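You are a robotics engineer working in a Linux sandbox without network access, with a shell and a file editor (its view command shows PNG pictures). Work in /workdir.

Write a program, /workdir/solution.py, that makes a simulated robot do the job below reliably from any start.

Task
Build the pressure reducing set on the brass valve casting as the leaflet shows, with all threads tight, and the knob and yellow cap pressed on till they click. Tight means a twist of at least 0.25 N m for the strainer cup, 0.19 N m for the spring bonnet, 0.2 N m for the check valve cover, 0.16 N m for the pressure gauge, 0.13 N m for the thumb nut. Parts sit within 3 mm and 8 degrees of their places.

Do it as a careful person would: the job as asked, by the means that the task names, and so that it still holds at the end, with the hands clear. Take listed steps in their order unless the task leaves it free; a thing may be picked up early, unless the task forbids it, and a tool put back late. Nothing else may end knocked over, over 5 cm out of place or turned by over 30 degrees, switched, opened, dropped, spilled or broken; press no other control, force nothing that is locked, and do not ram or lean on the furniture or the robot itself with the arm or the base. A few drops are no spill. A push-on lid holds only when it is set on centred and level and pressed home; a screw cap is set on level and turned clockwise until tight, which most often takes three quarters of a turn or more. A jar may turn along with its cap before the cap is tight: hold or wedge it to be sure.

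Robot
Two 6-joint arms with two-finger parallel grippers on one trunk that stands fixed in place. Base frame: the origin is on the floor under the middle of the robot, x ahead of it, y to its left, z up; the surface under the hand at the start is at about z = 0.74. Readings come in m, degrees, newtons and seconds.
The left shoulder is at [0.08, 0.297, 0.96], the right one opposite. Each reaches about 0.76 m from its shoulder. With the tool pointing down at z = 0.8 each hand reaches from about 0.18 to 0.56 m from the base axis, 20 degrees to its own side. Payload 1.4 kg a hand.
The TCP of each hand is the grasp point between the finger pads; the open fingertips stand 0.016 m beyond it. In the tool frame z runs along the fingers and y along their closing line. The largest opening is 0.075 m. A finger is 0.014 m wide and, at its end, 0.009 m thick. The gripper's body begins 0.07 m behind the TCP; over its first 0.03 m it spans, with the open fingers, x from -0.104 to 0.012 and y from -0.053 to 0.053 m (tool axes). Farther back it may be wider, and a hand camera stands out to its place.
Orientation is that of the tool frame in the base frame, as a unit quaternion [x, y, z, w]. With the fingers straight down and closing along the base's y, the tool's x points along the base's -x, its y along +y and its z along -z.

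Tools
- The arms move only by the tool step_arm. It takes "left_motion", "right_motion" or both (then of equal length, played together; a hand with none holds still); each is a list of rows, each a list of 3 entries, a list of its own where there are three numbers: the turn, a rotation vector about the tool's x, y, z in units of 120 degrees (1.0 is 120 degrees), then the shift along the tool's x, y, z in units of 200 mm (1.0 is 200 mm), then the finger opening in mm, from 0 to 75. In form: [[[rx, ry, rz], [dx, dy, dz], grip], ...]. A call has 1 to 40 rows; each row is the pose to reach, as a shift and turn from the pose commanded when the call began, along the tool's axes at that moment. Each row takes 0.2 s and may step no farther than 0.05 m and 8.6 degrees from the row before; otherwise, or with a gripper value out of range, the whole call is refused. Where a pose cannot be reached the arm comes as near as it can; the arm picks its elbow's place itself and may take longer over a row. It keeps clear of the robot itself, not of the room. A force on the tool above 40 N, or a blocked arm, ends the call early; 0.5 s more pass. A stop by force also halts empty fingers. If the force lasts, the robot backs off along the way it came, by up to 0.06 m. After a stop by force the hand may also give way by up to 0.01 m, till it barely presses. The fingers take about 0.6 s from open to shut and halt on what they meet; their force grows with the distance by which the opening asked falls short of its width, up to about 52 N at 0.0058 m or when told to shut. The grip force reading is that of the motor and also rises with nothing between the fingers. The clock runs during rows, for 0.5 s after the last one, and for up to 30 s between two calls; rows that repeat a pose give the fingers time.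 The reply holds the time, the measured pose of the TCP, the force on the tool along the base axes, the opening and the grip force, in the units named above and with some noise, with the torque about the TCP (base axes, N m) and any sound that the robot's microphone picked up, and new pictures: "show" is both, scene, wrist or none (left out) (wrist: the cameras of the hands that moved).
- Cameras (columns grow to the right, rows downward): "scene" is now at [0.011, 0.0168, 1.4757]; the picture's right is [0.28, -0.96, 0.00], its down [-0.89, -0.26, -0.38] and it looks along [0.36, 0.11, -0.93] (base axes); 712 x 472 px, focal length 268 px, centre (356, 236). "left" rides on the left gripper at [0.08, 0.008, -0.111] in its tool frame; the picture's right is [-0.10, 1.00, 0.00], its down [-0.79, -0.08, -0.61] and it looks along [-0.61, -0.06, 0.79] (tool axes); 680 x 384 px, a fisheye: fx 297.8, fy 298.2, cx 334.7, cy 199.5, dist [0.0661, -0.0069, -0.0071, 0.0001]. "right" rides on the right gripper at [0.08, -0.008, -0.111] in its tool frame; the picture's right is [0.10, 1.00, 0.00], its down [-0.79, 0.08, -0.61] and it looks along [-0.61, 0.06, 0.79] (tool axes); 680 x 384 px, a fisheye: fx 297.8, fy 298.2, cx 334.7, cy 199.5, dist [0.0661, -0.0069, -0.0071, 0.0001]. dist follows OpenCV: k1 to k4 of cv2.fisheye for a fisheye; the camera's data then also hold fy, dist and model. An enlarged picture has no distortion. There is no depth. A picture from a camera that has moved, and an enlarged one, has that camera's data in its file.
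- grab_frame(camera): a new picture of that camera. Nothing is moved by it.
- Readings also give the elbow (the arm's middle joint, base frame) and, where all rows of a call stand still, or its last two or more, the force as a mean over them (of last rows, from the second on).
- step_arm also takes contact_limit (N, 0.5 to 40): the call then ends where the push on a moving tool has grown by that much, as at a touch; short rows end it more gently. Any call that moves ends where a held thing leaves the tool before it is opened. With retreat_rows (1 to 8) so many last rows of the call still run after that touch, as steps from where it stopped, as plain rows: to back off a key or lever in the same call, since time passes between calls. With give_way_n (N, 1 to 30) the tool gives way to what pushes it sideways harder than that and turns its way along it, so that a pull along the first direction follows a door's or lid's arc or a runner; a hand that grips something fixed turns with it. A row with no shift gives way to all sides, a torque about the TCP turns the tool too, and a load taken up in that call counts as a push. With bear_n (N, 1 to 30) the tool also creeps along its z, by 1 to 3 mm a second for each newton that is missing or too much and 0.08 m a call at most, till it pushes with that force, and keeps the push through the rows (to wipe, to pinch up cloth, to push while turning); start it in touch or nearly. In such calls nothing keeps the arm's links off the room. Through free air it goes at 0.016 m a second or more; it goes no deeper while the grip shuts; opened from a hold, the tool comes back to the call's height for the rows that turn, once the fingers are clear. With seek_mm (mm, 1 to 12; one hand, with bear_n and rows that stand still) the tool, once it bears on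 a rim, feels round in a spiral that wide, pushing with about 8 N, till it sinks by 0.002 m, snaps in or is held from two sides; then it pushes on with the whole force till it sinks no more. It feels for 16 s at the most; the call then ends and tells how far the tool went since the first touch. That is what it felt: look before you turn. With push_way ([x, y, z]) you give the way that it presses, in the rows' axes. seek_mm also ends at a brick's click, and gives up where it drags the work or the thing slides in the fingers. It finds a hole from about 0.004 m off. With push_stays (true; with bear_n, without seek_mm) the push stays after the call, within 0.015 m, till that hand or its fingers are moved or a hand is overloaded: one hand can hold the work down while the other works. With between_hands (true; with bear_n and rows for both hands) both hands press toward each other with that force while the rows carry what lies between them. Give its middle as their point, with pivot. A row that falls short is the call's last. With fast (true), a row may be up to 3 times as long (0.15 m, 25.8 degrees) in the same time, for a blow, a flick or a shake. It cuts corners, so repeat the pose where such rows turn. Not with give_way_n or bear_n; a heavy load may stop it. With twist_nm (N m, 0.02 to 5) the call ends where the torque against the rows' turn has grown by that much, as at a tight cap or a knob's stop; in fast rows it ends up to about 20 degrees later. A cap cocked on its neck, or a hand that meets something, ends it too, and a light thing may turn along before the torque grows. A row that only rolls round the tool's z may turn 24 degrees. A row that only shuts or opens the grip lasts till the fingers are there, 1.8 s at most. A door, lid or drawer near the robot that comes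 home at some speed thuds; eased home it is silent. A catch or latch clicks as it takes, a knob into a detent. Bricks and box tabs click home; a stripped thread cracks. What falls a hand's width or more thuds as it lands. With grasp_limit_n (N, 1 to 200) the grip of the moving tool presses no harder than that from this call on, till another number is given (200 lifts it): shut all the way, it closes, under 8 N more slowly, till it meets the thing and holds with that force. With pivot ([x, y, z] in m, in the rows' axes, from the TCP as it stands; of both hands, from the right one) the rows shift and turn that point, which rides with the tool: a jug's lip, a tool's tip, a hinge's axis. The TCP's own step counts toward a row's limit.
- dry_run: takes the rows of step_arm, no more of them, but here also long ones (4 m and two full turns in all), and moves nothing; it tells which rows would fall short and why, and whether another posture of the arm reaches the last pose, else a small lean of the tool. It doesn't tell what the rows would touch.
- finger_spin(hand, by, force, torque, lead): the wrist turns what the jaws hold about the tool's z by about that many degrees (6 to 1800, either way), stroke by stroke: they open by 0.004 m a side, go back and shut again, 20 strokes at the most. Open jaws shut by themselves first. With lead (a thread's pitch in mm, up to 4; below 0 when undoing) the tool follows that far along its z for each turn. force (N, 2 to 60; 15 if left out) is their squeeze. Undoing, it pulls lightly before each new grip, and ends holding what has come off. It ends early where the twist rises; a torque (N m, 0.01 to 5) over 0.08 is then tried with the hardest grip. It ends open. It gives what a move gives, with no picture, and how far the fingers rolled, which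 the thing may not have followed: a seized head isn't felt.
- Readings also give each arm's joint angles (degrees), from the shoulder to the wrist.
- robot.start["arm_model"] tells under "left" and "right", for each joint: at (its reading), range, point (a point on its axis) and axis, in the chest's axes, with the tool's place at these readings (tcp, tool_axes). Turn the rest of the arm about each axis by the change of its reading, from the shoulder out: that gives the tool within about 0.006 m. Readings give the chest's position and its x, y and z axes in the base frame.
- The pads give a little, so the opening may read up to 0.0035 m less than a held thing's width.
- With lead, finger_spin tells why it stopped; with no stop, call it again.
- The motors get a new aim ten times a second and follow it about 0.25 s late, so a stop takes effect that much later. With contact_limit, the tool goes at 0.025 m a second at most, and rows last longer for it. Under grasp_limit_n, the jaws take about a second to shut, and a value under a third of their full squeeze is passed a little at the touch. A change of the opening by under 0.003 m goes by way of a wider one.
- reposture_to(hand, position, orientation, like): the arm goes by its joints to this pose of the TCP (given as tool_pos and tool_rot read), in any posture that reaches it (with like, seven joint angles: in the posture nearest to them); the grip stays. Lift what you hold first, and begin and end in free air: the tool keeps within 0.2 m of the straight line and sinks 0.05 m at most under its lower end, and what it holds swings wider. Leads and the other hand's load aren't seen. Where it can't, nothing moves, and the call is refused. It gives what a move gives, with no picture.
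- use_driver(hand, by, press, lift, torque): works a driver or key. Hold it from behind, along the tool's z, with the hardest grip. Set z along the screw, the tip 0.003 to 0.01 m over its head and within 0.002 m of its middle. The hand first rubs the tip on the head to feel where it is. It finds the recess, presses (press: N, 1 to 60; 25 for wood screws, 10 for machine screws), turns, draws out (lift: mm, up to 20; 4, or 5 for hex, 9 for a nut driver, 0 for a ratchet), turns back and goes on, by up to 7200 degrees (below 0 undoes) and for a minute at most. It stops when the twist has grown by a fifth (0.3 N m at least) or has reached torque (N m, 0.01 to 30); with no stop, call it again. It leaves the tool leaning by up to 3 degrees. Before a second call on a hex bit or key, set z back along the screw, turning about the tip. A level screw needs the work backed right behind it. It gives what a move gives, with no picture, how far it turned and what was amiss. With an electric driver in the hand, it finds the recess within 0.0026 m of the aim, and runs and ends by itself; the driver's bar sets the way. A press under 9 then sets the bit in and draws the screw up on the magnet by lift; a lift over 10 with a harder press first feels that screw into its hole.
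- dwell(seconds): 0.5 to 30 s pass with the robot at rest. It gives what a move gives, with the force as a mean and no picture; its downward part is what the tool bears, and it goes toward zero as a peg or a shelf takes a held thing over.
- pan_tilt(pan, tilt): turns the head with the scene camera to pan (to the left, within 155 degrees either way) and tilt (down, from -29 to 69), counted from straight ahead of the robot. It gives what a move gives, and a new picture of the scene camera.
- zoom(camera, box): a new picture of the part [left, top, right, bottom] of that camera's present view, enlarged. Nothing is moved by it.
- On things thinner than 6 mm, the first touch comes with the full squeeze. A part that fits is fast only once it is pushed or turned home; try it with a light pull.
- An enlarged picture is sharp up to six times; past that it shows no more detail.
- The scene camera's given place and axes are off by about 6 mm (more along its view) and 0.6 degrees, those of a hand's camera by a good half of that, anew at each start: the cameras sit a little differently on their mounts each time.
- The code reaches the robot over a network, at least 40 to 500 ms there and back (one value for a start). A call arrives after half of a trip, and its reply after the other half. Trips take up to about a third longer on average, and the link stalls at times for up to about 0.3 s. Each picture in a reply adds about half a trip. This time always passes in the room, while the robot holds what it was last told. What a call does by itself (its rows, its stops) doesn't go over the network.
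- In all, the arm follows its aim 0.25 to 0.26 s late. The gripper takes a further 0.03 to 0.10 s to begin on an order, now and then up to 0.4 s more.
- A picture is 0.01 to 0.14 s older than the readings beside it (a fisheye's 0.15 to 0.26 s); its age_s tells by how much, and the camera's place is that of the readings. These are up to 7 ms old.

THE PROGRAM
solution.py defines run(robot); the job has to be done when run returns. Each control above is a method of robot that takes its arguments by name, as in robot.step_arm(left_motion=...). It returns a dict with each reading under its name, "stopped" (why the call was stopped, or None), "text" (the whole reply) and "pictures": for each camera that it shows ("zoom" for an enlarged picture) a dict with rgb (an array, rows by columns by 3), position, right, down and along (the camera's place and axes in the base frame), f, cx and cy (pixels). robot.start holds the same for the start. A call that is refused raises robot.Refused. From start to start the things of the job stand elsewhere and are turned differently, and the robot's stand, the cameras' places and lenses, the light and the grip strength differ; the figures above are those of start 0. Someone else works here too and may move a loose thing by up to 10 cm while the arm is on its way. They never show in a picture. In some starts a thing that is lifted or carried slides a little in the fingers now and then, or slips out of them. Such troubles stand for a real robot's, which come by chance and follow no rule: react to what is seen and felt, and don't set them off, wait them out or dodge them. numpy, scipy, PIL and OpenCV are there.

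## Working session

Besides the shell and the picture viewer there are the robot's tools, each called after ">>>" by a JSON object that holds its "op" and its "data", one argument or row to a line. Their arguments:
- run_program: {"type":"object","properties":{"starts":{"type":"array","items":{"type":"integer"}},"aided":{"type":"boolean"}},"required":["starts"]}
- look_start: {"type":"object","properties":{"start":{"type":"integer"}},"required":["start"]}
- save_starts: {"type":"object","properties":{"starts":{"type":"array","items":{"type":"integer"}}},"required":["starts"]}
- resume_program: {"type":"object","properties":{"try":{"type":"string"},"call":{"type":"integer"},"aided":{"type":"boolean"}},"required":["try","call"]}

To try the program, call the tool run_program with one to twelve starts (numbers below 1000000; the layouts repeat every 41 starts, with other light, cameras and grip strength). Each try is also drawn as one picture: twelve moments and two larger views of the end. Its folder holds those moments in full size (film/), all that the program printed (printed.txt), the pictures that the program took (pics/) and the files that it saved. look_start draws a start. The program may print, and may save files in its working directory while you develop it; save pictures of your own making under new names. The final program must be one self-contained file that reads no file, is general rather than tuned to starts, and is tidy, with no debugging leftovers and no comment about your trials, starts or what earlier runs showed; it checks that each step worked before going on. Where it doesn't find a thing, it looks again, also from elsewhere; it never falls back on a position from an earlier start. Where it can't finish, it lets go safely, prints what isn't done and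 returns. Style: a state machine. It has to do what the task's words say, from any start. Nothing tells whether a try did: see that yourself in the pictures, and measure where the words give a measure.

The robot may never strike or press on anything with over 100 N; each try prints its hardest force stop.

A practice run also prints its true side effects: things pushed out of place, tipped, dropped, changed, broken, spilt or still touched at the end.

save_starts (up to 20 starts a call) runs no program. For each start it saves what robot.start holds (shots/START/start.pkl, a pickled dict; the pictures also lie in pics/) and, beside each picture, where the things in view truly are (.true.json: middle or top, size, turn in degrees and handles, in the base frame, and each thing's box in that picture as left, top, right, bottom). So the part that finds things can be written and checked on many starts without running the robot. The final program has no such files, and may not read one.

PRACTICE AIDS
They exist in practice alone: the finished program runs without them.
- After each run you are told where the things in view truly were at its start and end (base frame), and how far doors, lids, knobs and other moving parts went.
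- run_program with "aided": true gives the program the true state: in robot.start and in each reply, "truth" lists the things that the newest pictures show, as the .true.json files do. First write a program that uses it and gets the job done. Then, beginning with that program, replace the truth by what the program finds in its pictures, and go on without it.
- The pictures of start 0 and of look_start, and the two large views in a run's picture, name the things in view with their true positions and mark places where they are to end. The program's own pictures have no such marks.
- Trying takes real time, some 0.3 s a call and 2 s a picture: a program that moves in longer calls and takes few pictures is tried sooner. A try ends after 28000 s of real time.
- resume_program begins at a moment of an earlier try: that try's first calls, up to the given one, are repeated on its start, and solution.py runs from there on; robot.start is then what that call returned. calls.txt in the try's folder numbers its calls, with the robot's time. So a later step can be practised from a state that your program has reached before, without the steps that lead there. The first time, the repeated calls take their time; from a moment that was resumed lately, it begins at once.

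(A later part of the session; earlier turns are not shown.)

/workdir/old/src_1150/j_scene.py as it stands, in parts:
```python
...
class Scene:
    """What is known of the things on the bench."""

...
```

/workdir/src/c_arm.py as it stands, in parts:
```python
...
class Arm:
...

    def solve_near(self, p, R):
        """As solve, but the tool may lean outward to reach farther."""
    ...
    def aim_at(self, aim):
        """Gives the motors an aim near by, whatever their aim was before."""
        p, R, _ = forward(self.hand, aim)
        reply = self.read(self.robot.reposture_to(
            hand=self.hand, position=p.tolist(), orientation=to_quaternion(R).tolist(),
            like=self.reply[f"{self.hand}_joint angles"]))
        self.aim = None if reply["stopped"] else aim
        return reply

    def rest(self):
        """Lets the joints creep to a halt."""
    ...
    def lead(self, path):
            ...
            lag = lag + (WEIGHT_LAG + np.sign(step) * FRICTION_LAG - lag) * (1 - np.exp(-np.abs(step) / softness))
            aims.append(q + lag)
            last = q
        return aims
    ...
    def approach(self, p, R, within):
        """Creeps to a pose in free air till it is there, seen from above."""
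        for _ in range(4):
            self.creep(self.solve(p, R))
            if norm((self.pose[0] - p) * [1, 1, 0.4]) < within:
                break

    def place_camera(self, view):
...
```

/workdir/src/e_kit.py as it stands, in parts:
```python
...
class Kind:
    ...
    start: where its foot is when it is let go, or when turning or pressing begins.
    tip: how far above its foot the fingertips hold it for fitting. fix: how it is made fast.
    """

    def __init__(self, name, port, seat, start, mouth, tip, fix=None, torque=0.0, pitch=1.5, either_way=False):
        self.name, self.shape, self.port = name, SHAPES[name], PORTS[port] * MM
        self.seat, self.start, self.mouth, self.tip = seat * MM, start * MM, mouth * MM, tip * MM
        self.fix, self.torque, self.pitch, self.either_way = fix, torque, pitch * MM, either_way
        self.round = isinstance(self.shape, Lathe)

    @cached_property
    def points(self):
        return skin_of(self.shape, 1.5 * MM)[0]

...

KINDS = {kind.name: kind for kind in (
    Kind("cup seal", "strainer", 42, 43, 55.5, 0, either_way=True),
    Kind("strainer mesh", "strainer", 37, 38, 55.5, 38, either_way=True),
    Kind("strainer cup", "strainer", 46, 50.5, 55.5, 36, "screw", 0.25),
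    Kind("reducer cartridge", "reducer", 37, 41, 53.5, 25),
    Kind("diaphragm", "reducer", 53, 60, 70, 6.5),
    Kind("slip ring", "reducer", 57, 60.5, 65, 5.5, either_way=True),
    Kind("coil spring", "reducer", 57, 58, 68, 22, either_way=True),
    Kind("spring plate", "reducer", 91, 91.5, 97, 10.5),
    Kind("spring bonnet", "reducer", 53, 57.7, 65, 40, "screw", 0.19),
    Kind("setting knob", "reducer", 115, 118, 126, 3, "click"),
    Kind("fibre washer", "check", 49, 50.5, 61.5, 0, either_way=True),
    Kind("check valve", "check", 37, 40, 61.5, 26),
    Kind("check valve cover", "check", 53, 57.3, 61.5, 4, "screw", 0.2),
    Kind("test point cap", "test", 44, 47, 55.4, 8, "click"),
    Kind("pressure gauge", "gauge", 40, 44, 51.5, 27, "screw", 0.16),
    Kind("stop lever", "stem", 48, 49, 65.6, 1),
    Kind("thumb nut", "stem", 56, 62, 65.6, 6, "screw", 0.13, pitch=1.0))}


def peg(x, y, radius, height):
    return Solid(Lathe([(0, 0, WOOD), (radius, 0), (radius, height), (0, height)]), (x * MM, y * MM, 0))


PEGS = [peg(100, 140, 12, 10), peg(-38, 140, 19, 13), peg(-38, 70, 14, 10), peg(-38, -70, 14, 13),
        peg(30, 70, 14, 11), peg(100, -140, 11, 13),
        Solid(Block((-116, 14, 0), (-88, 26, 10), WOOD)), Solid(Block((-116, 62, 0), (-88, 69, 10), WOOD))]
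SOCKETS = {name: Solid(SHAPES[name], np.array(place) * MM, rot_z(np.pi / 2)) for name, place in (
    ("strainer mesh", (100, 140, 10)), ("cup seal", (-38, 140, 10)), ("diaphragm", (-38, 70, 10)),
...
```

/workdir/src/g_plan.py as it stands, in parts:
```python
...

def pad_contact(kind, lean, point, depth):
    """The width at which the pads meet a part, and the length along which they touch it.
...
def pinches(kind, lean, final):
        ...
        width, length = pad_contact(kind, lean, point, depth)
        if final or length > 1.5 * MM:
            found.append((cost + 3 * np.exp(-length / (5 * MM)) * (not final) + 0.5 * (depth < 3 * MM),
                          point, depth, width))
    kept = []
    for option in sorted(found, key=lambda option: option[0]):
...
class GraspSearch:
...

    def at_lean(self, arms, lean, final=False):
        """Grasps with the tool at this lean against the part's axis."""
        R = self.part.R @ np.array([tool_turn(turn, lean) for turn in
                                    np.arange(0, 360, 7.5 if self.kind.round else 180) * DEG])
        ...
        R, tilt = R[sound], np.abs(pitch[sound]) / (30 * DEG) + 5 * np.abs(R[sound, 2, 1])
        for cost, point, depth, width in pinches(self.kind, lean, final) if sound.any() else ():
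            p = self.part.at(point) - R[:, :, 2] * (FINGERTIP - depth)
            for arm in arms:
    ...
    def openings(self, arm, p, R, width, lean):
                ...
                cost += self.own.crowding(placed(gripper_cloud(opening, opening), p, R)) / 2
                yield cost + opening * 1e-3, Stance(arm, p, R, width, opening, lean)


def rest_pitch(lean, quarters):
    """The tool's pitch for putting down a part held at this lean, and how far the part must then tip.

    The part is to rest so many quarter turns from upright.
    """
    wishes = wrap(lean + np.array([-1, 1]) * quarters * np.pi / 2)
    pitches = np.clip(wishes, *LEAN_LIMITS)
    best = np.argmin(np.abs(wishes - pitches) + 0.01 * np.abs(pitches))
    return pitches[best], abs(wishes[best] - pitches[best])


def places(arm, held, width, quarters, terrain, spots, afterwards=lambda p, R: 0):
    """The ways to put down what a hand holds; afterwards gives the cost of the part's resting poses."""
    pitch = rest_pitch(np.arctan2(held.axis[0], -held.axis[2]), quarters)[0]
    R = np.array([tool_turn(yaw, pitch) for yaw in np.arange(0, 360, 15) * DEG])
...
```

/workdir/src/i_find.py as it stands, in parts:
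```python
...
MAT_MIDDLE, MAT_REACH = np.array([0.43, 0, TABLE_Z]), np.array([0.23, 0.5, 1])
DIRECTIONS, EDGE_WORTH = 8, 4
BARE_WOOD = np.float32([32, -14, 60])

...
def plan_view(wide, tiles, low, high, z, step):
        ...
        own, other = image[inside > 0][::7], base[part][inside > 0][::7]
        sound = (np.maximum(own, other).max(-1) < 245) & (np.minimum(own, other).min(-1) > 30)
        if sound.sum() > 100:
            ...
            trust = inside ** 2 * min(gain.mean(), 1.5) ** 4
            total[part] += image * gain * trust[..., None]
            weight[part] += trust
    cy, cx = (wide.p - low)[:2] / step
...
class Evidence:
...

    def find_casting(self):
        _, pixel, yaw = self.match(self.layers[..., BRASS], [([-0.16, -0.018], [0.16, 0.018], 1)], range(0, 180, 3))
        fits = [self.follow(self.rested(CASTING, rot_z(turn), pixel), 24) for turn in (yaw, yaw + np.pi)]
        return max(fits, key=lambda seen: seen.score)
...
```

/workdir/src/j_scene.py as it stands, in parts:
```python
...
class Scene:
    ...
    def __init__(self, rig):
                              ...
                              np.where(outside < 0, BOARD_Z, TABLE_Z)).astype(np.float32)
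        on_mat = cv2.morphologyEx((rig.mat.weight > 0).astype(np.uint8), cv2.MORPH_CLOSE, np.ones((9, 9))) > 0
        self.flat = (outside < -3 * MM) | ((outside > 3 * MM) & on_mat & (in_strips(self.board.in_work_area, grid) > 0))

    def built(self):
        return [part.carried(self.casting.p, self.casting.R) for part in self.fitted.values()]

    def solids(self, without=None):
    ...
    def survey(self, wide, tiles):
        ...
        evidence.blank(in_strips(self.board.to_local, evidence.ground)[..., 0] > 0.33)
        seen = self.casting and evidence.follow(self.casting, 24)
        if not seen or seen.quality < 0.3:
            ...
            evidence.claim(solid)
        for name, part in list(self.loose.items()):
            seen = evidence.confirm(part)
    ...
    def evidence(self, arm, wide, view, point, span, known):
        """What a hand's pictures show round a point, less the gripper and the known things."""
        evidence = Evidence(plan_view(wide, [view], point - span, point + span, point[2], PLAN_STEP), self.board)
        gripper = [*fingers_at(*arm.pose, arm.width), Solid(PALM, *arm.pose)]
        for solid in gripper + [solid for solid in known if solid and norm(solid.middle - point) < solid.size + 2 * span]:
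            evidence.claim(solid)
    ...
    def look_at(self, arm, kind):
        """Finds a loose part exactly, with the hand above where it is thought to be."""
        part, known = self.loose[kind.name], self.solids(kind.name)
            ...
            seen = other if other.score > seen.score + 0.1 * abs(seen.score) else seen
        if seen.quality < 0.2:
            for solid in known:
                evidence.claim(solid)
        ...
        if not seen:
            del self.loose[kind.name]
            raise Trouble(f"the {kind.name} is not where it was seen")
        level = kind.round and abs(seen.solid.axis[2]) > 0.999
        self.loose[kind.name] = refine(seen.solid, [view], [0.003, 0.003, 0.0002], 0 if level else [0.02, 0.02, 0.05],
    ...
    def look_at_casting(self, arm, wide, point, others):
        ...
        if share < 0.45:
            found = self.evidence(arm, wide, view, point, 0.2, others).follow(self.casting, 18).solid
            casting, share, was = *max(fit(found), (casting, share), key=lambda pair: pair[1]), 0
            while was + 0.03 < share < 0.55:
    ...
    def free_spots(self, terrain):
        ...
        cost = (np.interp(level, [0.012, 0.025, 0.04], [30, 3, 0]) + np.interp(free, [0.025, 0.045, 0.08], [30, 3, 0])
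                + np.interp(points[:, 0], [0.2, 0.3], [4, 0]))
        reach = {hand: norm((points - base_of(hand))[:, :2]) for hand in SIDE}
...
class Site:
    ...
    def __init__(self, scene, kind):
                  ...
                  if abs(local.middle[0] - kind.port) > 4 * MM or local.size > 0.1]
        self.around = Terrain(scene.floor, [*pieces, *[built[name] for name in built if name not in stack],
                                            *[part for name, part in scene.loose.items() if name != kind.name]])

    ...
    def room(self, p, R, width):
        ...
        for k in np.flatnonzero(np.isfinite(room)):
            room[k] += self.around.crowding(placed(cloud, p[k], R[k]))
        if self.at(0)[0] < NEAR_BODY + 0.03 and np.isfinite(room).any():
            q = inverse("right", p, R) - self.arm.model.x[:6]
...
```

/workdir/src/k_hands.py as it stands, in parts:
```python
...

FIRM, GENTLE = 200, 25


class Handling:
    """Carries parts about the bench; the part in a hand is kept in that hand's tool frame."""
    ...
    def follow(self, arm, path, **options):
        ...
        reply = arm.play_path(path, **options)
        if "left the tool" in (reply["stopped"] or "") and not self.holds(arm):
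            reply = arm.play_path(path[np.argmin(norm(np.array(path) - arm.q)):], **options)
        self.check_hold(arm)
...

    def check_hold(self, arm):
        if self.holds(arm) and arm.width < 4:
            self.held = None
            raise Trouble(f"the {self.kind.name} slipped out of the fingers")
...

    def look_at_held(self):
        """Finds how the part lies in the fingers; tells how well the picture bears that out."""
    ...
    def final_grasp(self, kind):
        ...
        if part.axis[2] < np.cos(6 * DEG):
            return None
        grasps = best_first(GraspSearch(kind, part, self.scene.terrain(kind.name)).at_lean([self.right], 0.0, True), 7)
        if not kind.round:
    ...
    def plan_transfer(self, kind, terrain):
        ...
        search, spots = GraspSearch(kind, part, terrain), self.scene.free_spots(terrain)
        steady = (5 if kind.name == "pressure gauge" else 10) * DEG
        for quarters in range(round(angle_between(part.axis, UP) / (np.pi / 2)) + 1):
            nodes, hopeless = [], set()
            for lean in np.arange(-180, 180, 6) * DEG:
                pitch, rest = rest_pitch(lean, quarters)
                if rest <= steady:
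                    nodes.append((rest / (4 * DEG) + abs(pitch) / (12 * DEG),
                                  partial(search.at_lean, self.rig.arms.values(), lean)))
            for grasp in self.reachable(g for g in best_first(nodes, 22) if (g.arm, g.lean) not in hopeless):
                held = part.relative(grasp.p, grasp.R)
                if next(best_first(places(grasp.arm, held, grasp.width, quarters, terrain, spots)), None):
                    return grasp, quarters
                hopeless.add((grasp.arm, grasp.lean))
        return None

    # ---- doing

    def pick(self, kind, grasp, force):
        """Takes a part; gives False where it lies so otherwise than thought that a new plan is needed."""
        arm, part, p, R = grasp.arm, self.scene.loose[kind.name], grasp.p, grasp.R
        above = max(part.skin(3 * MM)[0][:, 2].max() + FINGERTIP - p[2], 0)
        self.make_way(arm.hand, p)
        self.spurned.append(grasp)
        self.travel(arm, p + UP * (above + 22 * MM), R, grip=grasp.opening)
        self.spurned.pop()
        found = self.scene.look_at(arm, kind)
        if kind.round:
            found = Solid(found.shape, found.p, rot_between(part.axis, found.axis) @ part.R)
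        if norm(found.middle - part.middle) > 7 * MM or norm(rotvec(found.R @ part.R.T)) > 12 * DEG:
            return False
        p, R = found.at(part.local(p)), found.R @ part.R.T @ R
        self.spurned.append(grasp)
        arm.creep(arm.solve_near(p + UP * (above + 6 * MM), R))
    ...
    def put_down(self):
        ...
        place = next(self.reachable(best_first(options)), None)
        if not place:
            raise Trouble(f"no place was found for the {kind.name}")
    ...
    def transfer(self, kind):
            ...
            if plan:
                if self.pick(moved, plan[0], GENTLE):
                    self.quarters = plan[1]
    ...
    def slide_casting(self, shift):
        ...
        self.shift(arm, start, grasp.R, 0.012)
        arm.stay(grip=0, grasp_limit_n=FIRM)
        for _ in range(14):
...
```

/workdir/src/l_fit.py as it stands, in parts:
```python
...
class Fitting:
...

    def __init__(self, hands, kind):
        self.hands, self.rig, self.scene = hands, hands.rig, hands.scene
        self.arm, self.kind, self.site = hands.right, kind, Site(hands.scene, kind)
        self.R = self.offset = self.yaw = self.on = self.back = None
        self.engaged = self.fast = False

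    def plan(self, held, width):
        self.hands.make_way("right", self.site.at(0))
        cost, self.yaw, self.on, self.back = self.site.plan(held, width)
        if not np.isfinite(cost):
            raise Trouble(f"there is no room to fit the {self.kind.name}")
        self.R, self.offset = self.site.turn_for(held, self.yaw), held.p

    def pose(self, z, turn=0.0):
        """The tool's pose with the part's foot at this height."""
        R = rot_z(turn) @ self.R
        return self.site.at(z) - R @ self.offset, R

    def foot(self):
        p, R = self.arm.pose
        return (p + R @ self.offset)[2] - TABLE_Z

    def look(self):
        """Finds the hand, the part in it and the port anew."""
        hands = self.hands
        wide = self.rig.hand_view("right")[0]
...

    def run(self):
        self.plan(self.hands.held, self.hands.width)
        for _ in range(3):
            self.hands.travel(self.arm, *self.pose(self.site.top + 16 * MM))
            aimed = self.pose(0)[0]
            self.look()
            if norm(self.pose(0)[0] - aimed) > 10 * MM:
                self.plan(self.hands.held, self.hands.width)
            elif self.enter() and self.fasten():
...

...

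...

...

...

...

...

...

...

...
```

```bash
cd /workdir; cp -r src tmp/src_026; python3 - <<'E'
import re
def sub(f,a,b,n=1):
    s=open('src/'+f).read(); assert s.count(a)==n,(f,a,s.count(a)); open('src/'+f,'w').write(s.replace(a,b))
# ---- arm
sub('c_arm.py','''        p, R, _ = forward(self.hand, aim)
        reply = self.read(self.robot.reposture_to(
            hand=self.hand, position=p.tolist(), orientation=to_quaternion(R).tolist(),
            like=self.reply[f"{self.hand}_joint angles"]))
''','''        p, R, _ = forward(self.hand, aim)
        try:
            reply = self.read(self.robot.reposture_to(
                hand=self.hand, position=p.tolist(), orientation=to_quaternion(R).tolist(),
                like=self.reply[f"{self.hand}_joint angles"]))
        except self.robot.Refused:
            return self.send([aim])
''')
sub('c_arm.py','''            aims.append(q + lag)
''','''            aims.append(np.clip(q + lag, JOINT_LOW, JOINT_HIGH))
''')
sub('c_arm.py','''    def solve_near(self, p, R):''','''    def reaches(self, p, R, margin):
        return joint_room(self.model.joints(p, R, np.zeros(6))) > margin

    def solve_near(self, p, R):''')
sub('c_arm.py','''        """Creeps to a pose in free air till it is there, seen from above."""
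        for _ in range(4):
            self.creep(self.solve(p, R))
            if norm((self.pose[0] - p) * [1, 1, 0.4]) < within:
                break
''','''        """Creeps to a pose in free air; within is how far off it may stay along each axis, in mm."""
        goal = p
        for count in range(4):
            self.creep(self.solve_near(goal, R))
            miss = p - self.pose[0]
            if norm(miss / within) < MM:
                break
            goal = goal + np.clip(miss, -3 * MM, 3 * MM) / 2 * (count > 0)
''')
# ---- kit
sub('e_kit.py','''    tip: how far above its foot the fingertips hold it for fitting. fix: how it is made fast.
    """

    def __init__(self, name, port, seat, start, mouth, tip, fix=None, torque=0.0, pitch=1.5, either_way=False):
        self.name, self.shape, self.port = name, SHAPES[name], PORTS[port] * MM
        self.seat, self.start, self.mouth, self.tip = seat * MM, start * MM, mouth * MM, tip * MM
        self.fix, self.torque, self.pitch, self.either_way = fix, torque, pitch * MM, either_way
        self.round = isinstance(self.shape, Lathe)
''','''    tip: how far above its foot the fingertips hold it for fitting.
    plain: the share of its edges that must be met in a picture of it in its place. fix: how it is made fast.
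    """

    def __init__(self, name, port, seat, start, mouth, tip, plain, fix=None, torque=0.0, pitch=1.5,
                 either_way=False, top_heavy=False):
        self.name, self.shape, self.port, self.plain = name, SHAPES[name], PORTS[port] * MM, plain
        self.seat, self.start, self.mouth, self.tip = seat * MM, start * MM, mouth * MM, tip * MM
        self.fix, self.torque, self.pitch = fix, torque, pitch * MM
        self.round, self.either_way, self.top_heavy = isinstance(self.shape, Lathe), either_way, top_heavy
        self.seated = Solid(self.shape, [self.port, 0, self.seat], rot_z(np.pi))
''')
s=open('src/e_kit.py').read()
a=s.index('KINDS = {'); b=s.index('def peg(')
s=s[:a]+'''KINDS = {kind.name: kind for kind in (
    Kind("cup seal", "strainer", 42, 43, 55.5, 0, 0.7, either_way=True),
    Kind("strainer mesh", "strainer", 37, 38, 55.5, 38, 0.5, either_way=True),
    Kind("strainer cup", "strainer", 46, 50.5, 55.5, 36, 0.55, "screw", 0.25),
    Kind("reducer cartridge", "reducer", 37, 41, 53.5, 25, 0.65),
    Kind("diaphragm", "reducer", 53, 60, 70, 7, 0.7),
    Kind("slip ring", "reducer", 57, 60.5, 65, 5.5, 0.7, either_way=True),
    Kind("coil spring", "reducer", 57, 58, 68, 22, 0.43, either_way=True),
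    Kind("spring plate", "reducer", 91, 91.5, 97, 12, 0.7),
    Kind("spring bonnet", "reducer", 53, 57.7, 65, 40, 0.6, "screw", 0.19),
    Kind("setting knob", "reducer", 115, 118, 126, 3, 0.6, "click"),
    Kind("fibre washer", "check", 49, 50.5, 61.5, 0, 0.8, either_way=True),
    Kind("check valve", "check", 37, 40, 61.5, 26, 0.55),
    Kind("check valve cover", "check", 53, 57.3, 61.5, 4, 0.55, "screw", 0.2),
    Kind("test point cap", "test", 44, 47, 55.4, 8, 0.6, "click"),
    Kind("pressure gauge", "gauge", 40, 44, 51.5, 27, 0.6, "screw", 0.16, top_heavy=True),
    Kind("stop lever", "stem", 48, 49, 65.6, 1, 0.6),
    Kind("thumb nut", "stem", 56, 62, 65.6, 6, 0.6, "screw", 0.13, pitch=1.0))}


@lru_cache(maxsize=None)
def assembly(*names):
    """The casting with these parts in their places, as one shape."""
    pieces = CASTING.pieces + [piece for name in names for piece in KINDS[name].seated.pieces()]
    return Group(*[(piece.shape, piece.p, piece.R) for piece in pieces])


'''+s[b:]
s+='''BODY = Solid(Hull(list(itertools.product((-100, 160), (-450, 450), (700, 860)))))
'''
open('src/e_kit.py','w').write(s)
# ---- find
sub('i_find.py','''        sound = (np.maximum(own, other).max(-1) < 245)''','''        sound = (np.maximum(own, other).max(-1) < GLARE)''')
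sub('i_find.py','''            total[part] += image * gain * trust[..., None]
''','''            total[part] += np.maximum(image * gain, base[part] * (image > GLARE)) * trust[..., None]
''')
sub('i_find.py','''DIRECTIONS, EDGE_WORTH = 8, 4
''','''DIRECTIONS, EDGE_WORTH, GLARE = 8, 4, 231
''')
sub('i_find.py','''    def find_casting(self):''','''    def find_casting(self, shape):''')
sub('i_find.py','''self.rested(CASTING, rot_z(turn), pixel)''','''self.rested(shape, rot_z(turn), pixel)''')
E
grep -rn "sh 0.38" runs/02[3-6]_*/OUT.txt | cut -c1-150; grep -n "fitted" src/*.py dev/*.py | grep -v "^dev/\(rp\|s[0-9]\)" | cut -c1-170
```

```text
runs/025_start19/OUT.txt:46:    SEEN dz -1.0 tilt 1 sh 0.38 TRUE [-1.64  0.5 ] dz 0 tilt 0  t 468 n 334
src/j_scene.py:11:    """What is known of the things on the bench; fitted parts are kept in the casting's frame."""
src/j_scene.py:18:        self.fitted, self.reserved, self.casting, self.leaflet = {}, [], None, None
src/j_scene.py:27:        return [part.carried(self.casting.p, self.casting.R) for part in self.fitted.values()]
src/j_scene.py:39:        return [kind for name, kind in KINDS.items() if name not in self.loose and name not in self.fitted]
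src/j_scene.py:124:            built = [part.carried(casting.p, casting.R) for part in self.fitted.values()]
src/j_scene.py:203:        built = dict(zip(scene.fitted, scene.built()))
src/m_job.py:46:        if not self.scene.fitted and self.slides < 2 and self.scene.casting_shift() is not None:
src/m_job.py:91:        self.scene.fitted[kind.name] = Solid(kind.shape, [kind.port, 0, kind.seat], rot_z(np.pi))
dev/x_asm.py:100:    F.let_go(); H.scene.fitted[n]=Solid(k.shape,[k.port,0,k.seat],rot_z(np.pi)); print('  ',true_of(F,robot,True),f't={robot.t:.0f} n={robot.n}')
dev/y.py:21:    REC.append(dict(tag=tag,n=JOB.robot.n,views=dict(LASTV),casting=ps(S.casting),fitted=list(S.fitted),loose={n:ps(s) for n,s in S.loose.items()},board=(S.bo
```

```bash
cd /workdir; python3 - <<'E'
def sub(f,a,b,n=1):
    s=open('src/'+f).read(); assert s.count(a)==n,(f,a,s.count(a)); open('src/'+f,'w').write(s.replace(a,b))
def between(f,a,b,new):
    s=open('src/'+f).read(); i=s.index(a); j=s.index(b,i) if b else len(s); open('src/'+f,'w').write(s[:i]+new+s[j:])
sub('e_kit.py','(700, 860)','(735, 860)')
# ---- plan
between('g_plan.py','def pad_contact(','@lru_cache(maxsize=None)\ndef pinches','''def pinched(kind, lean, point, depth):
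    """A part's skin in the tool frame, with this point of it between the pads at this depth from the fingertips."""
    return (kind.points - point) @ tool_turn(0, lean) + UP * (FINGERTIP - depth)


def pad_contact(kind, lean, point, depth):
    """The width at which the pads meet a part, and the length along which they touch it."""
    local = pinched(kind, lean, point, depth)
    back = np.interp(local[:, 2] / MM, FINGER_BULK[:, 0], FINGER_BULK[:, 1]) * MM
    between = kind.points[(local[:, 2] < FINGERTIP) & (local[:, 0] < 5.4 * MM) & (local[:, 0] > back)]
    if not len(between):
        return 0.0, 0.0
    half = np.abs(between[:, 1]).max()
    touched = between[np.abs(between[:, 1]) > half - 0.3 * MM]
    if kind.round:
        touched = touched[np.abs(touched[:, 0]) < 2 * MM]
    return 2 * half, np.ptp(touched[:, 2]) if len(touched) else 0.0


''')
sub('g_plan.py','''        if final or length > 1.5 * MM:
            found.append((cost + 3 * np.exp(-length / (5 * MM)) * (not final) + 0.5 * (depth < 3 * MM),
                          point, depth, width))
''','''        if not final:
            near = [pad_contact(kind, lean, point + UP * along * MM, depth + deeper * MM)[0]
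                    for along, deeper in ((-3, 0), (3, 0), (0, 2))]
            cost += 3 * np.exp(-length / (5 * MM)) + 3 * (np.ptp([width, *near]) > 2 * MM)
        if final or length > 1.5 * MM:
            found.append((cost + 0.5 * (depth < 3 * MM), point, depth, width))
''')
sub('g_plan.py','''    def at_lean(self, arms, lean, final=False):
        """Grasps with the tool at this lean against the part's axis."""
''','''    def at_lean(self, arms, lean, later=None):
        """Grasps with the tool at this lean against the part's axis.

        later is the tool's pitch when it puts the part down; without one, the grasps are for fitting.
        """
''')
sub('g_plan.py','''        for cost, point, depth, width in pinches(self.kind, lean, final) if sound.any() else ():
''','''        for cost, point, depth, width in pinches(self.kind, lean, later is None) if sound.any() else ():
            if later is not None:
                lowest = [np.min(cloud @ tool_turn(0, later)[2]) for cloud in
                          (pinched(self.kind, lean, point, depth), gripper_cloud(0, 0))]
                cost += max(lowest[0] - lowest[1] - MM, 0) / MM
''')
sub('g_plan.py','''                yield cost + opening * 1e-3, Stance(arm, p, R, width, opening, lean)

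''','''                yield cost + opening * 1e-3, Stance(arm, p, R, width, opening, lean)

    def for_turning(self, arms, quarters):
        """Grasps, the best first, from which the part can be put down so many quarter turns from upright."""
        nodes, steady = [], (3 if self.kind.top_heavy and not quarters else 10) * DEG
        for lean in np.arange(-180, 180, 6) * DEG:
            pitch, rest = rest_pitch(self.kind, lean, quarters)
            if rest <= steady:
                nodes.append((rest / (4 * DEG) + abs(pitch) / (12 * DEG), partial(self.at_lean, arms, lean, pitch)))
        return best_first(nodes, 26)

''')
sub('g_plan.py','def rest_pitch(lean, quarters):','def rest_pitch(kind, lean, quarters):')
sub('g_plan.py','np.clip(wishes, *LEAN_LIMITS)','np.clip(wishes, LEAN_LIMITS[0], LEAN_LIMITS[1] + 6 * DEG * kind.top_heavy)')
sub('g_plan.py','def places(arm, held,','def places(kind, arm, held,')
sub('g_plan.py','rest_pitch(np.arctan2','rest_pitch(kind, np.arctan2')
# ---- scene
f='j_scene.py'
sub(f,'''    """What is known of the things on the bench; fitted parts are kept in the casting's frame."""''','''    """What is known of the things on the bench."""''')
sub(f,'self.leaflet = {}, [], None, None','self.leaflet = [], [], None, None')
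sub(f,'''        on_mat = cv2''','''        self.floor[in_strips(BODY.distance, grid) < 0] = BODY.shape.corners[:, 2].max()
        on_mat = cv2''')
sub(f,'''    def built(self):
        return [part.carried(self.casting.p, self.casting.R) for part in self.fitted.values()]
''','''    def built(self, names=None):
        """The fitted parts, or those named, in their places on the casting."""
        return [KINDS[name].seated.carried(self.casting.p, self.casting.R) for name in self.fitted
                if names is None or name in names]

    def assembled(self):
        return Solid(assembly(*self.fitted), self.casting.p, self.casting.R)
''')
between(f,'        seen = self.casting and evidence.follow','        for name, part in list(self.loose','''        fits = [evidence.follow(self.assembled(), 24)] if self.casting else []
        if not fits or fits[0].quality < 0.3:
            fits.append(evidence.find_casting(assembly(*self.fitted)))
        seen = max(fits, key=lambda seen: seen.score)
        if seen.quality < 0.15:
            raise Trouble("the casting was not found")
        near = [tile for tile in tiles if tile.shows(tile.project(seen.solid.skin(6 * MM)[0])).any()]
        found = refine(seen.solid, near, [0.003, 0.003, 0], [0, 0, 0.02], (3, 2, 1, 0.6))[0]
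        self.casting = Solid(CASTING, found.p, found.R)
        evidence.claim(found)
''')
sub(f,'''        gripper = [*fingers_at(*arm.pose, arm.width), Solid(PALM, *arm.pose)]
        for solid in gripper +''','''        robot = [*fingers_at(*arm.pose, arm.width), Solid(PALM, *arm.pose), BODY]
        for solid in robot +''')
sub(f,'less the gripper and the known things','less the robot and the known things')
sub(f,'''"""Finds a loose part exactly, with the hand above where it is thought to be."""''','''"""Finds a loose part exactly, with the hand above where it is thought to be; None if it is not seen."""''')
sub(f,'''        if seen.quality < 0.2:
            for solid in known:''','''        if seen.quality < 0.2 and seen.outline < 0.35:
            for solid in known:''')
sub(f,'''            del self.loose[kind.name]
            raise Trouble(f"the {kind.name} is not where it was seen")
''','''            return None
''')
sub(f,'''[part.carried(casting.p, casting.R) for part in self.fitted.values()]''','''[KINDS[name].seated.carried(casting.p, casting.R) for name in self.fitted]''')
sub(f,'''.follow(self.casting, 18).solid
            casting, share, was = *max(fit(found), (casting, share)''','''.follow(self.assembled(), 18).solid
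            casting, share, was = *max(fit(Solid(CASTING, found.p, found.R)), (casting, share)''')
sub(f,'np.interp(points[:, 0], [0.2, 0.3], [4, 0])','np.interp(points[:, 0], [0.2, 0.3, 0.4], [6, 2, 0])')
sub(f,'''        built = dict(zip(scene.fitted, scene.built()))
        stack = [name for name in built if KINDS[name].port == kind.port]
''','''        stack = [name for name in scene.fitted if KINDS[name].port == kind.port and name != kind.name]
''')
sub(f,'''*[built[name] for name in built if name not in stack],
''','''*scene.built([name for name in KINDS if KINDS[name].port != kind.port]),
''')
sub(f,'''            room[k] += self.around.crowding(placed(cloud, p[k], R[k]))
''','''            reached = room[k] < 1 or self.arm.reaches(p[k], R[k], DEG)
            room[k] += self.around.crowding(placed(cloud, p[k], R[k])) if reached else np.inf
''')
# ---- hands
f='k_hands.py'
sub(f,'FIRM, GENTLE = 200, 25\n\n\n','')
sub(f,'''        if "left the tool" in (reply["stopped"] or "") and not self.holds(arm):
''','''        if "left the tool" in (reply["stopped"] or ""):
            arm.rest()
            self.check_hold(arm)
''')
sub(f,'''    def check_hold(self, arm):
        if self.holds(arm) and arm.width < 4:
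''','''    def lost(self):
        return self.held is not None and self.arm.width < 4

    def check_hold(self, arm):
        if arm is self.arm and self.lost():
''')
sub(f,'''    def look_at_held(self):''','''    def look_from_aside(self, arm, kind):
        """Looks for a part from higher up, with nothing in the line of sight."""
        target, terrain = self.scene.loose[kind.name].middle + UP * 5 * MM, self.scene.terrain(kind.name)
        p, turns = np.array([max(target[0], 0.27), target[1], 0.9]), [tool_turn(yaw * DEG) for yaw in range(0, 360, 15)]
        options = [(strain(arm, p, R) + 9 * blocked_view(terrain, arm, p, R, target)
                    + terrain.crowding(placed(gripper_cloud(0, 75), p, R))
                    + abs(arm.camera.posed(p + R @ arm.mount_p, R @ arm.mount_R).project(target)[1] - 120) / 40,
                    Stance(arm, p, R, 0, OPEN)) for R in turns]
        for stance in itertools.islice(self.reachable(best_first(options)), 1):
            self.travel(arm, stance.p, stance.R, grip=stance.opening)
            if found := self.scene.look_at(arm, kind):
                return found
        del self.scene.loose[kind.name]
        raise Trouble(f"the {kind.name} is not where it was seen")

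    def look_at_held(self):''')
sub(f,'at_lean([self.right], 0.0, True), 7)','at_lean([self.right], 0.0), 7)')
between(f,'        steady = (5 if kind.name','    # ---- doing','''        for quarters in range(round(angle_between(part.axis, UP) / (np.pi / 2)) + 1):
            grasps, hopeless = search.for_turning(self.rig.arms.values(), quarters), set()
            for grasp in self.reachable(g for g in grasps if (g.arm, g.lean) not in hopeless):
                held = part.relative(grasp.p, grasp.R)
                if next(best_first(places(kind, grasp.arm, held, grasp.width, quarters, terrain, spots)), None):
                    return grasp, quarters
                hopeless.add((grasp.arm, grasp.lean))
        return None

    def best_place(self):
        """Where to put down the part in the hand, so that it is good to take from there."""
        kind, terrain = self.kind, self.scene.terrain()
        hold = None if kind.round else Site(self.scene, kind).best_hold()

        def afterwards(p, R):
            return np.minimum(strain(self.right, p - R @ hold.R.T @ hold.p, R @ hold.R.T), 10) if hold else 0

        options = self.reachable(best_first(places(kind, self.arm, self.held, self.width, self.quarters, terrain,
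                                                   self.scene.free_spots(terrain), afterwards)))
        if not self.quarters:
            return next(options, None)
        best, least = None, np.inf
        for place in itertools.islice(itertools.takewhile(lambda place: place.cost + 8 < least, options), 40):
            part = self.scene.settled(kind, self.held.carried(place.p, place.R), self.quarters)
            grasp = next(GraspSearch(kind, part, terrain).for_turning(self.rig.arms.values(), self.quarters - 1), None)
            cost = place.cost + (grasp.cost if grasp else 40)
            if cost < least:
                best, least = place, cost
        return best

''')
between(f,'    def pick(self','        if not place:','''    def pick(self, kind, grasp):
        """Takes a part; gives False where it lies so otherwise than thought that a new plan is needed."""
        arm, part = grasp.arm, self.scene.loose[kind.name]
        hover = grasp.p + UP * (self.clearance(part, grasp.p) + 22 * MM), grasp.R
        self.make_way(arm.hand, grasp.p)
        self.spurned.append(grasp)
        self.travel(arm, *hover, grip=grasp.opening)
        self.spurned.pop()
        found = self.scene.look_at(arm, kind)
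        if not found:
            found = self.look_from_aside(arm, kind)
            self.travel(arm, *hover, grip=grasp.opening)
            self.rig.hand_view(arm.hand)
        if kind.round:
            found = Solid(found.shape, found.p, rot_between(part.axis, found.axis) @ part.R)
        if norm(found.middle - part.middle) > 7 * MM or norm(rotvec(found.R @ part.R.T)) > 12 * DEG:
            return False
        p, R = found.at(part.local(grasp.p)), found.R @ part.R.T @ grasp.R
        self.spurned.append(grasp)
        self.close_on(kind, found, Stance(arm, p, R, grasp.width, grasp.opening))
        self.spurned.pop()
        del self.scene.loose[kind.name]
        self.follow(arm, [arm.solve_near(p + UP * z, R) for z in (0.008, 0.018, 0.03)])
        return True

    @staticmethod
    def clearance(part, p):
        """How far the hand must rise from a point for its fingertips to clear a part."""
        return max(part.skin(3 * MM)[0][:, 2].max() + FINGERTIP - p[2], 0)

    def close_on(self, kind, part, grasp):
        """Comes down from just above a part and grips it."""
        arm, p, R, above = grasp.arm, grasp.p, grasp.R, self.clearance(part, grasp.p)
        arm.creep(arm.solve_near(p + UP * (above + 6 * MM), R))
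        if above > 8 * MM:
            self.shift(arm, p + UP * 6 * MM, R, 0.012)
        arm.approach(p + UP * 2.5 * MM, R, (1, 1, 2.5))
        arm.approach(p, R, (2, 2, 1.5))
        if norm(arm.pose[0] - p) > 5 * MM:
            raise Trouble(f"the fingers did not get down to the {kind.name}")
        arm.relax()
        arm.stay(grip=0)
        if not -4.5 < arm.width - grasp.width < 3:
            arm.stay(grip=max(grasp.opening, arm.width + 6))
            raise Trouble(f"the fingers did not close on the {kind.name} as they should")
        self.arm, self.kind, self.width, self.quarters = arm, kind, grasp.width, 0
        self.held = self.taken = part.relative(*arm.pose)
        self.held.p[1] -= self.held.at(part.local(p))[1]

    def put_down(self):
        arm, kind, place = self.arm, self.kind, self.best_place()
''')
sub(f,'self.pick(moved, plan[0], GENTLE)','self.pick(moved, plan[0])')
sub(f,'arm.stay(grip=0, grasp_limit_n=FIRM)','arm.stay(grip=0)')
E
sed -n '/def put_down/,/def release/p' src/k_hands.py
```

```text
    def put_down(self):
        arm, kind, place = self.arm, self.kind, self.best_place()
        if not place:
            raise Trouble(f"no place was found for the {kind.name}")
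        self.make_way(arm.hand, place.p)
        self.spurned.append(place)
        self.travel(arm, place.p + UP * 0.025, place.R)
        self.spurned.pop()
        self.rig.hand_view(arm.hand)
        self.shift(arm, place.p + UP * 5 * MM, place.R)
        arm.move(place.p - UP * 5 * MM, place.R, step=0.004, contact_limit=5)
        self.check_hold(arm)
        part = self.carried()
        self.scene.loose[kind.name] = self.scene.settled(kind, part, self.quarters)
        self.release(place.opening, part.skin(3 * MM)[0][:, 2].max())

    def release(self, opening, top):
```

```bash
cd /workdir; cat > tmp/ed.py <<'E'
def sub(f,a,b,n=1):
    f=f if '/' in f else 'src/'+f
    s=open(f).read(); assert s.count(a)==n,(f,a,s.count(a)); open(f,'w').write(s.replace(a,b))
def between(f,a,b,new):
    f=f if '/' in f else 'src/'+f
    s=open(f).read(); i=s.index(a); j=s.index(b,i) if b else len(s); open(f,'w').write(s[:i]+new+s[j:])
E
python3 - <<'E'
exec(open('tmp/ed.py').read())
f='k_hands.py'
between(f,'        for stance in itertools.islice(self.reachable(best_first(options)), 1):','    def look_at_held','''        stance = next(self.reachable(best_first(options)), None)
        if stance:
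            self.travel(arm, stance.p, stance.R, grip=stance.opening)
        found = stance and self.scene.look_at(arm, kind)
        if not found:
            del self.scene.loose[kind.name]
            raise Trouble(f"the {kind.name} is not where it was seen")
        return found

''')
between(f,'    def put_down(self):','        self.shift(arm, place.p + UP * 5','''    def pivoted(self):
        """Whether a part held aslant is seen to have turned in the fingers."""
        was = self.held
        if abs(was.axis[0]) > 0.17 and self.look_at_held() > 0.4 and angle_between(was.axis, self.held.axis) > 6 * DEG:
            return True
        self.held = was
        return False

    def put_down(self):
        arm, kind = self.arm, self.kind
        for again in (False, True):
            place = self.best_place()
            if not place:
                raise Trouble(f"no place was found for the {kind.name}")
            self.make_way(arm.hand, place.p)
            self.spurned.append(place)
            self.travel(arm, place.p + UP * 0.025, place.R)
            self.spurned.pop()
            self.rig.hand_view(arm.hand)
            if again or not self.pivoted():
                break
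''')
f='l_fit.py'
between(f,'    def __init__(self, hands, kind):','    def pose(self, z','''    def __init__(self, hands, kind):
        self.hands, self.rig, self.scene, self.arm, self.kind = hands, hands.rig, hands.scene, hands.right, kind
        self.site = self.R = self.offset = self.yaw = self.on = self.back = None
        self.arrived = self.engaged = self.fast = False
        self.screwed = 0.0

    def plan(self, held, width):
        self.site = Site(self.scene, self.kind)
        self.hands.make_way("right", self.site.at(0))
        cost, self.yaw, self.on, self.back = self.site.plan(held, width)
        if not np.isfinite(cost):
            raise Trouble(f"there is no room to fit the {self.kind.name}")
        self.R, self.offset = self.site.turn_for(held, self.yaw), held.p

    def within_reach(self):
        """Cuts the tool's turns down to what the arm reaches; tells whether enough is left."""
        def reaches(turn):
            return all(self.arm.reaches(*self.pose(z, turn), 0.5 * DEG) for z in (self.kind.seat, self.kind.start))

        self.on, self.back = ([0.0, *itertools.takewhile(reaches, np.linspace(0, end, int(abs(end) / 0.04) + 1))][-1]
                              for end in (self.on, self.back))
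        return self.back - self.on > 24 * DEG if self.kind.fix == "screw" else self.arm.reaches(
            *self.pose(self.kind.start), 0.3 * DEG)

''')
between(f,'    def run(self):','    # ---- setting in','''    def run(self):
        """Fits the part that is in the hand."""
        self.plan(self.hands.held, self.hands.width)
        for _ in range(5):
            self.hands.travel(self.arm, *self.pose(self.site.top + 16 * MM))
            self.arrived, aimed = True, self.pose(0)[0]
            self.look()
            if norm(self.pose(0)[0] - aimed) > 10 * MM or not self.within_reach():
                self.plan(self.hands.held, self.hands.width)
            elif self.enter() and self.fasten():
                return self.let_go()
            else:
                self.withdraw()
        raise Trouble(f"the {self.kind.name} did not go in")

    def withdraw(self):
        self.screwed = 0.0
        self.arm.relax()
        self.hands.rise(self.arm, max(self.site.top + 16 * MM - self.foot(), 0))

    def retake(self, part):
        """Takes hold of a part that sits unfinished at its port, and fits it."""
        hands, kind, width = self.hands, self.kind, fitting_holds(self.kind)[1]
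        p, R = self.pose(part.p[2] - TABLE_Z)
        hands.travel(self.arm, p + UP * (hands.clearance(part, p) + 15 * MM), R, grip=width + 10)
        self.rig.hand_view("right")
        hands.close_on(kind, part, Stance(self.arm, p, R, width, width + 10))
        self.scene.fitted.remove(kind.name)
        if kind.fix and (self.engaged or self.entered()) and self.within_reach() and self.fasten():
            return self.let_go()
        if self.engaged:
            raise Trouble(f"the {kind.name} is out of reach")
        self.withdraw()
        return self.run()

''')
sub(f,'''        self.hands.check_hold(self.arm)
        return self.foot() < self.kind.start + min(0.4 * (self.kind.mouth - self.kind.start), 3 * MM)
''','''        self.hands.check_hold(self.arm)
        return self.foot() < self.kind.start + min(0.4 * (self.kind.mouth - self.kind.start), 3 * MM)
''')
sub(f,'''            arm.creep(arm.solve(p + UP * (kind.start - self.foot()), R))
''','''            arm.creep(arm.solve_near(p + UP * (kind.start - self.foot()), R))
        self.scene.fitted.append(kind.name)
''')
sub(f,'''        self.arm.approach(*self.pose(z, turn), 1.0 * MM)
        self.arm.stay(grip=0, grasp_limit_n=FIRM)
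''','''        self.arm.approach(*self.pose(z, turn), (1, 1, 2.5))
        self.arm.stay(grip=0)
''')
between(f,'    def screw(self):','    def unscrew','''    def screw(self):
        """Turns the part down its thread and tightens it; undoes it again where it jams early."""
        kind, jams = self.kind, 0
        full = (kind.start - kind.seat) / kind.pitch * 2 * np.pi
        while self.screwed < full + 600 * DEG:
            z = max(kind.start - kind.pitch * self.screwed / (2 * np.pi), kind.seat)
            if self.turned() - self.on < 22 * DEG:
                self.regrip(self.back, z)
            left = full - 50 * DEG - self.screwed
            end = self.on if left < 15 * DEG else max(self.on, self.turned() - left)
            pace = dict(step=7.5 * DEG, twist_nm=0.24)
            if self.screwed < 90 * DEG:
                pace.update(bear_n=4)
            elif -150 * DEG < left < 15 * DEG:
                pace.update(step=2 * DEG, twist_nm=0.17, bear_n=60 * kind.torque)
            made, stopped = self.stroke(end, z, **pace)
            self.screwed += made
            if stopped and (left - made < 200 * DEG or jams > 1) and self.tighten(z) and left - made < 200 * DEG:
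                return True
            jams = jams + 1 if made < 10 * DEG else 0
            if jams > 2:
                self.unscrew(self.screwed + 180 * DEG, z)
                return False
        raise Trouble(f"the {kind.name} turns without getting tight")

''')
sub(f,'''stopped and (left - made < 200 * DEG or jams > 1) and self.tighten(z) and left - made < 200 * DEG:''','''stopped and left - made < 200 * DEG and self.tighten(z):''')
between(f,'    def inspect(self):',None,'''    def inspect(self, leeway=0.0):
        """With the empty hand above the port: the part as it is seen to sit there, or None."""
        arm, kind, site, scene = self.arm, self.kind, self.site, self.scene
        arm.stay(grip=OPEN)
        scene.look_at_casting(arm, self.rig.hand_view("right")[0], site.at(kind.mouth), [])
        view = self.rig.hand_zoom("right", site.part(kind.seat).middle, site.part(0).size + 15 * MM)
        others = [scene.casting, *scene.built(set(KINDS) - {kind.name}), *fingers_at(*arm.pose, arm.width)]
        fits = [refine(site.part(z), [view], np.array([0.4, 0.4, 2]) * MM, [0.03, 0.03, 0.05], (1.5, 1, 0.6), others)
                for z in np.arange(kind.seat, kind.mouth + 2 * MM, 3 * MM)]
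        part, share = max(fits, key=lambda fit: fit[1] + 0.03 * (fit is fits[0]))
        return part if share > kind.plain - self.fast * (0.25 if kind.fix else leeway) else None

    def inspect_again(self):
        """Comes back to the port, and looks from another side."""
        self.plan(Site(self.scene, self.kind).best_hold(), fitting_holds(self.kind)[1])
        self.within_reach()
        turn = np.clip(max(self.on, self.back, key=abs), -35 * DEG, 35 * DEG)
        above = self.hands.clearance(self.site.part(self.kind.mouth), self.pose(0)[0])
        self.hands.travel(self.arm, *self.pose(above + 15 * MM, turn), grip=OPEN)
        return self.inspect(0.1)

    def is_done(self, part):
        return (part is not None and (self.fast or not self.kind.fix)
                and part.p[2] - TABLE_Z < self.kind.seat + 4 * MM and angle_between(part.axis, UP) < 6 * DEG)
''')
f='m_job.py'
sub(f,'''        if not self.scene.fitted and self.slides < 2 and self.scene.casting_shift() is not None:
            return self.place_casting
''','''        if not self.scene.fitted and not self.slid and self.scene.casting_shift() is not None:
            return self.place_casting
        if self.todo[0].name in self.scene.fitted:
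            return self.revisit
''')
sub(f,'''        self.setbacks = self.handlings = self.slides = 0
''','''        self.setbacks, self.handlings, self.slid = 0, 0, False
''')
sub(f,'self.slides = [], 2','self.slid = [], True')
sub(f,'''        if self.todo[0].name not in self.scene.loose:
            raise''','''        if self.todo[0] in self.scene.missing():
            raise''')
sub(f,'self.hands.pick(kind, grasp, FIRM)','self.hands.pick(kind, grasp)')
between(f,'    def check(self):','    def finish','''    def check(self):
        if not self.fitting.is_done(self.fitting.inspect()):
            raise Trouble(f"the {self.todo[0].name} is not seen to be in its place")
        return self.advance

    def revisit(self):
        """Looks at a part that may have been left at its port, and deals with what is found."""
        self.count_handling()
        part = self.fitting.inspect_again()
        if self.fitting.is_done(part):
            return self.advance
        if part:
            self.fitting.retake(part)
            return self.check
        self.scene.fitted.remove(self.todo[0].name)
        self.fitting = None
        return self.find

    def advance(self):
        del self.todo[0]
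        self.hands.spurned.clear()
        self.fitting, self.setbacks, self.handlings = None, 0, 0
        return self.choose

    def make_safe(self):
        """Leaves both hands empty and raised."""
        hands, fitting = self.hands, self.fitting
        if hands.lost():
            hands.held = None
        if hands.held and fitting and fitting.engaged:
            fitting.let_go()
        for arm in self.rig.arms.values():
            if arm.pose[0][2] < 0.92:
                arm.relax()
                if not hands.holds(arm) and arm.grip < arm.width:
                    arm.stay(grip=arm.width + 8)
                hands.rise(arm, 0.93 - arm.pose[0][2])
        if hands.held:
            self.fitting = None
            hands.put_down()

    def recover(self):
        """Gets clear; a part that left the fingers over its port is looked for there first."""
        self.make_safe()
        if self.fitting and self.fitting.arrived and self.fitting.kind in self.scene.missing():
            self.scene.fitted.append(self.fitting.kind.name)
        return self.find

''')
E
python3 build.py; sed -n '/^class Job/,$p' solution.py | head -60
```

```text
class Job:
    """The state machine: each state does one step and gives the state that follows."""

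    SETBACKS, HANDLINGS = 7, 14

    def __init__(self, robot):
        self.robot, self.rig = robot, Rig(robot)
        self.scene = self.hands = self.fitting = None
        self.todo, self.uncalibrated = list(KINDS.values()), list(SIDE)
        self.setbacks, self.handlings, self.slid = 0, 0, False

    def run(self):
        state = self.set_up
        while state:
            try:
                state = state()
            except (Trouble, self.robot.Refused) as trouble:
                state = self.after(state, trouble)
        print("Not done: " + ", ".join(kind.name for kind in self.todo) if self.todo else "The set is built.")

    def after(self, state, trouble):
        print(f"Setback in {state.__name__}: {trouble}")
        self.setbacks += 1
        if state == self.finish or self.setbacks > self.SETBACKS + 2:
            return None
        return self.finish if self.setbacks > self.SETBACKS else self.set_up if state == self.set_up else self.recover

    def set_up(self):
        views = self.rig.head_views()
        self.scene = Scene(self.rig)
        self.hands = Handling(self.rig, self.scene)
        self.scene.survey(*views)
        while self.uncalibrated:
            self.rig.calibrate(self.uncalibrated[0])
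            del self.uncalibrated[0]
        self.hands.search()
        return self.choose

    def choose(self):
        if not self.todo:
            return self.finish
        if not self.scene.fitted and not self.slid and self.scene.casting_shift() is not None:
            return self.place_casting
        if self.todo[0].name in self.scene.fitted:
            return self.revisit
        return self.fetch if self.todo[0].name in self.scene.loose else self.find

    def place_casting(self):
        scene, shift = self.scene, self.scene.casting_shift()
        scene.reserved = [Solid(CASTING, scene.casting.p + shift, scene.casting.R)]
        for name in scene.in_the_way(shift)[:1]:
            self.count_handling()
            self.hands.transfer(KINDS[name])
            return self.choose
        scene.reserved, self.slid = [], True
        self.hands.slide_casting(shift)
        self.hands.survey()
        return self.choose

    def find(self):
```

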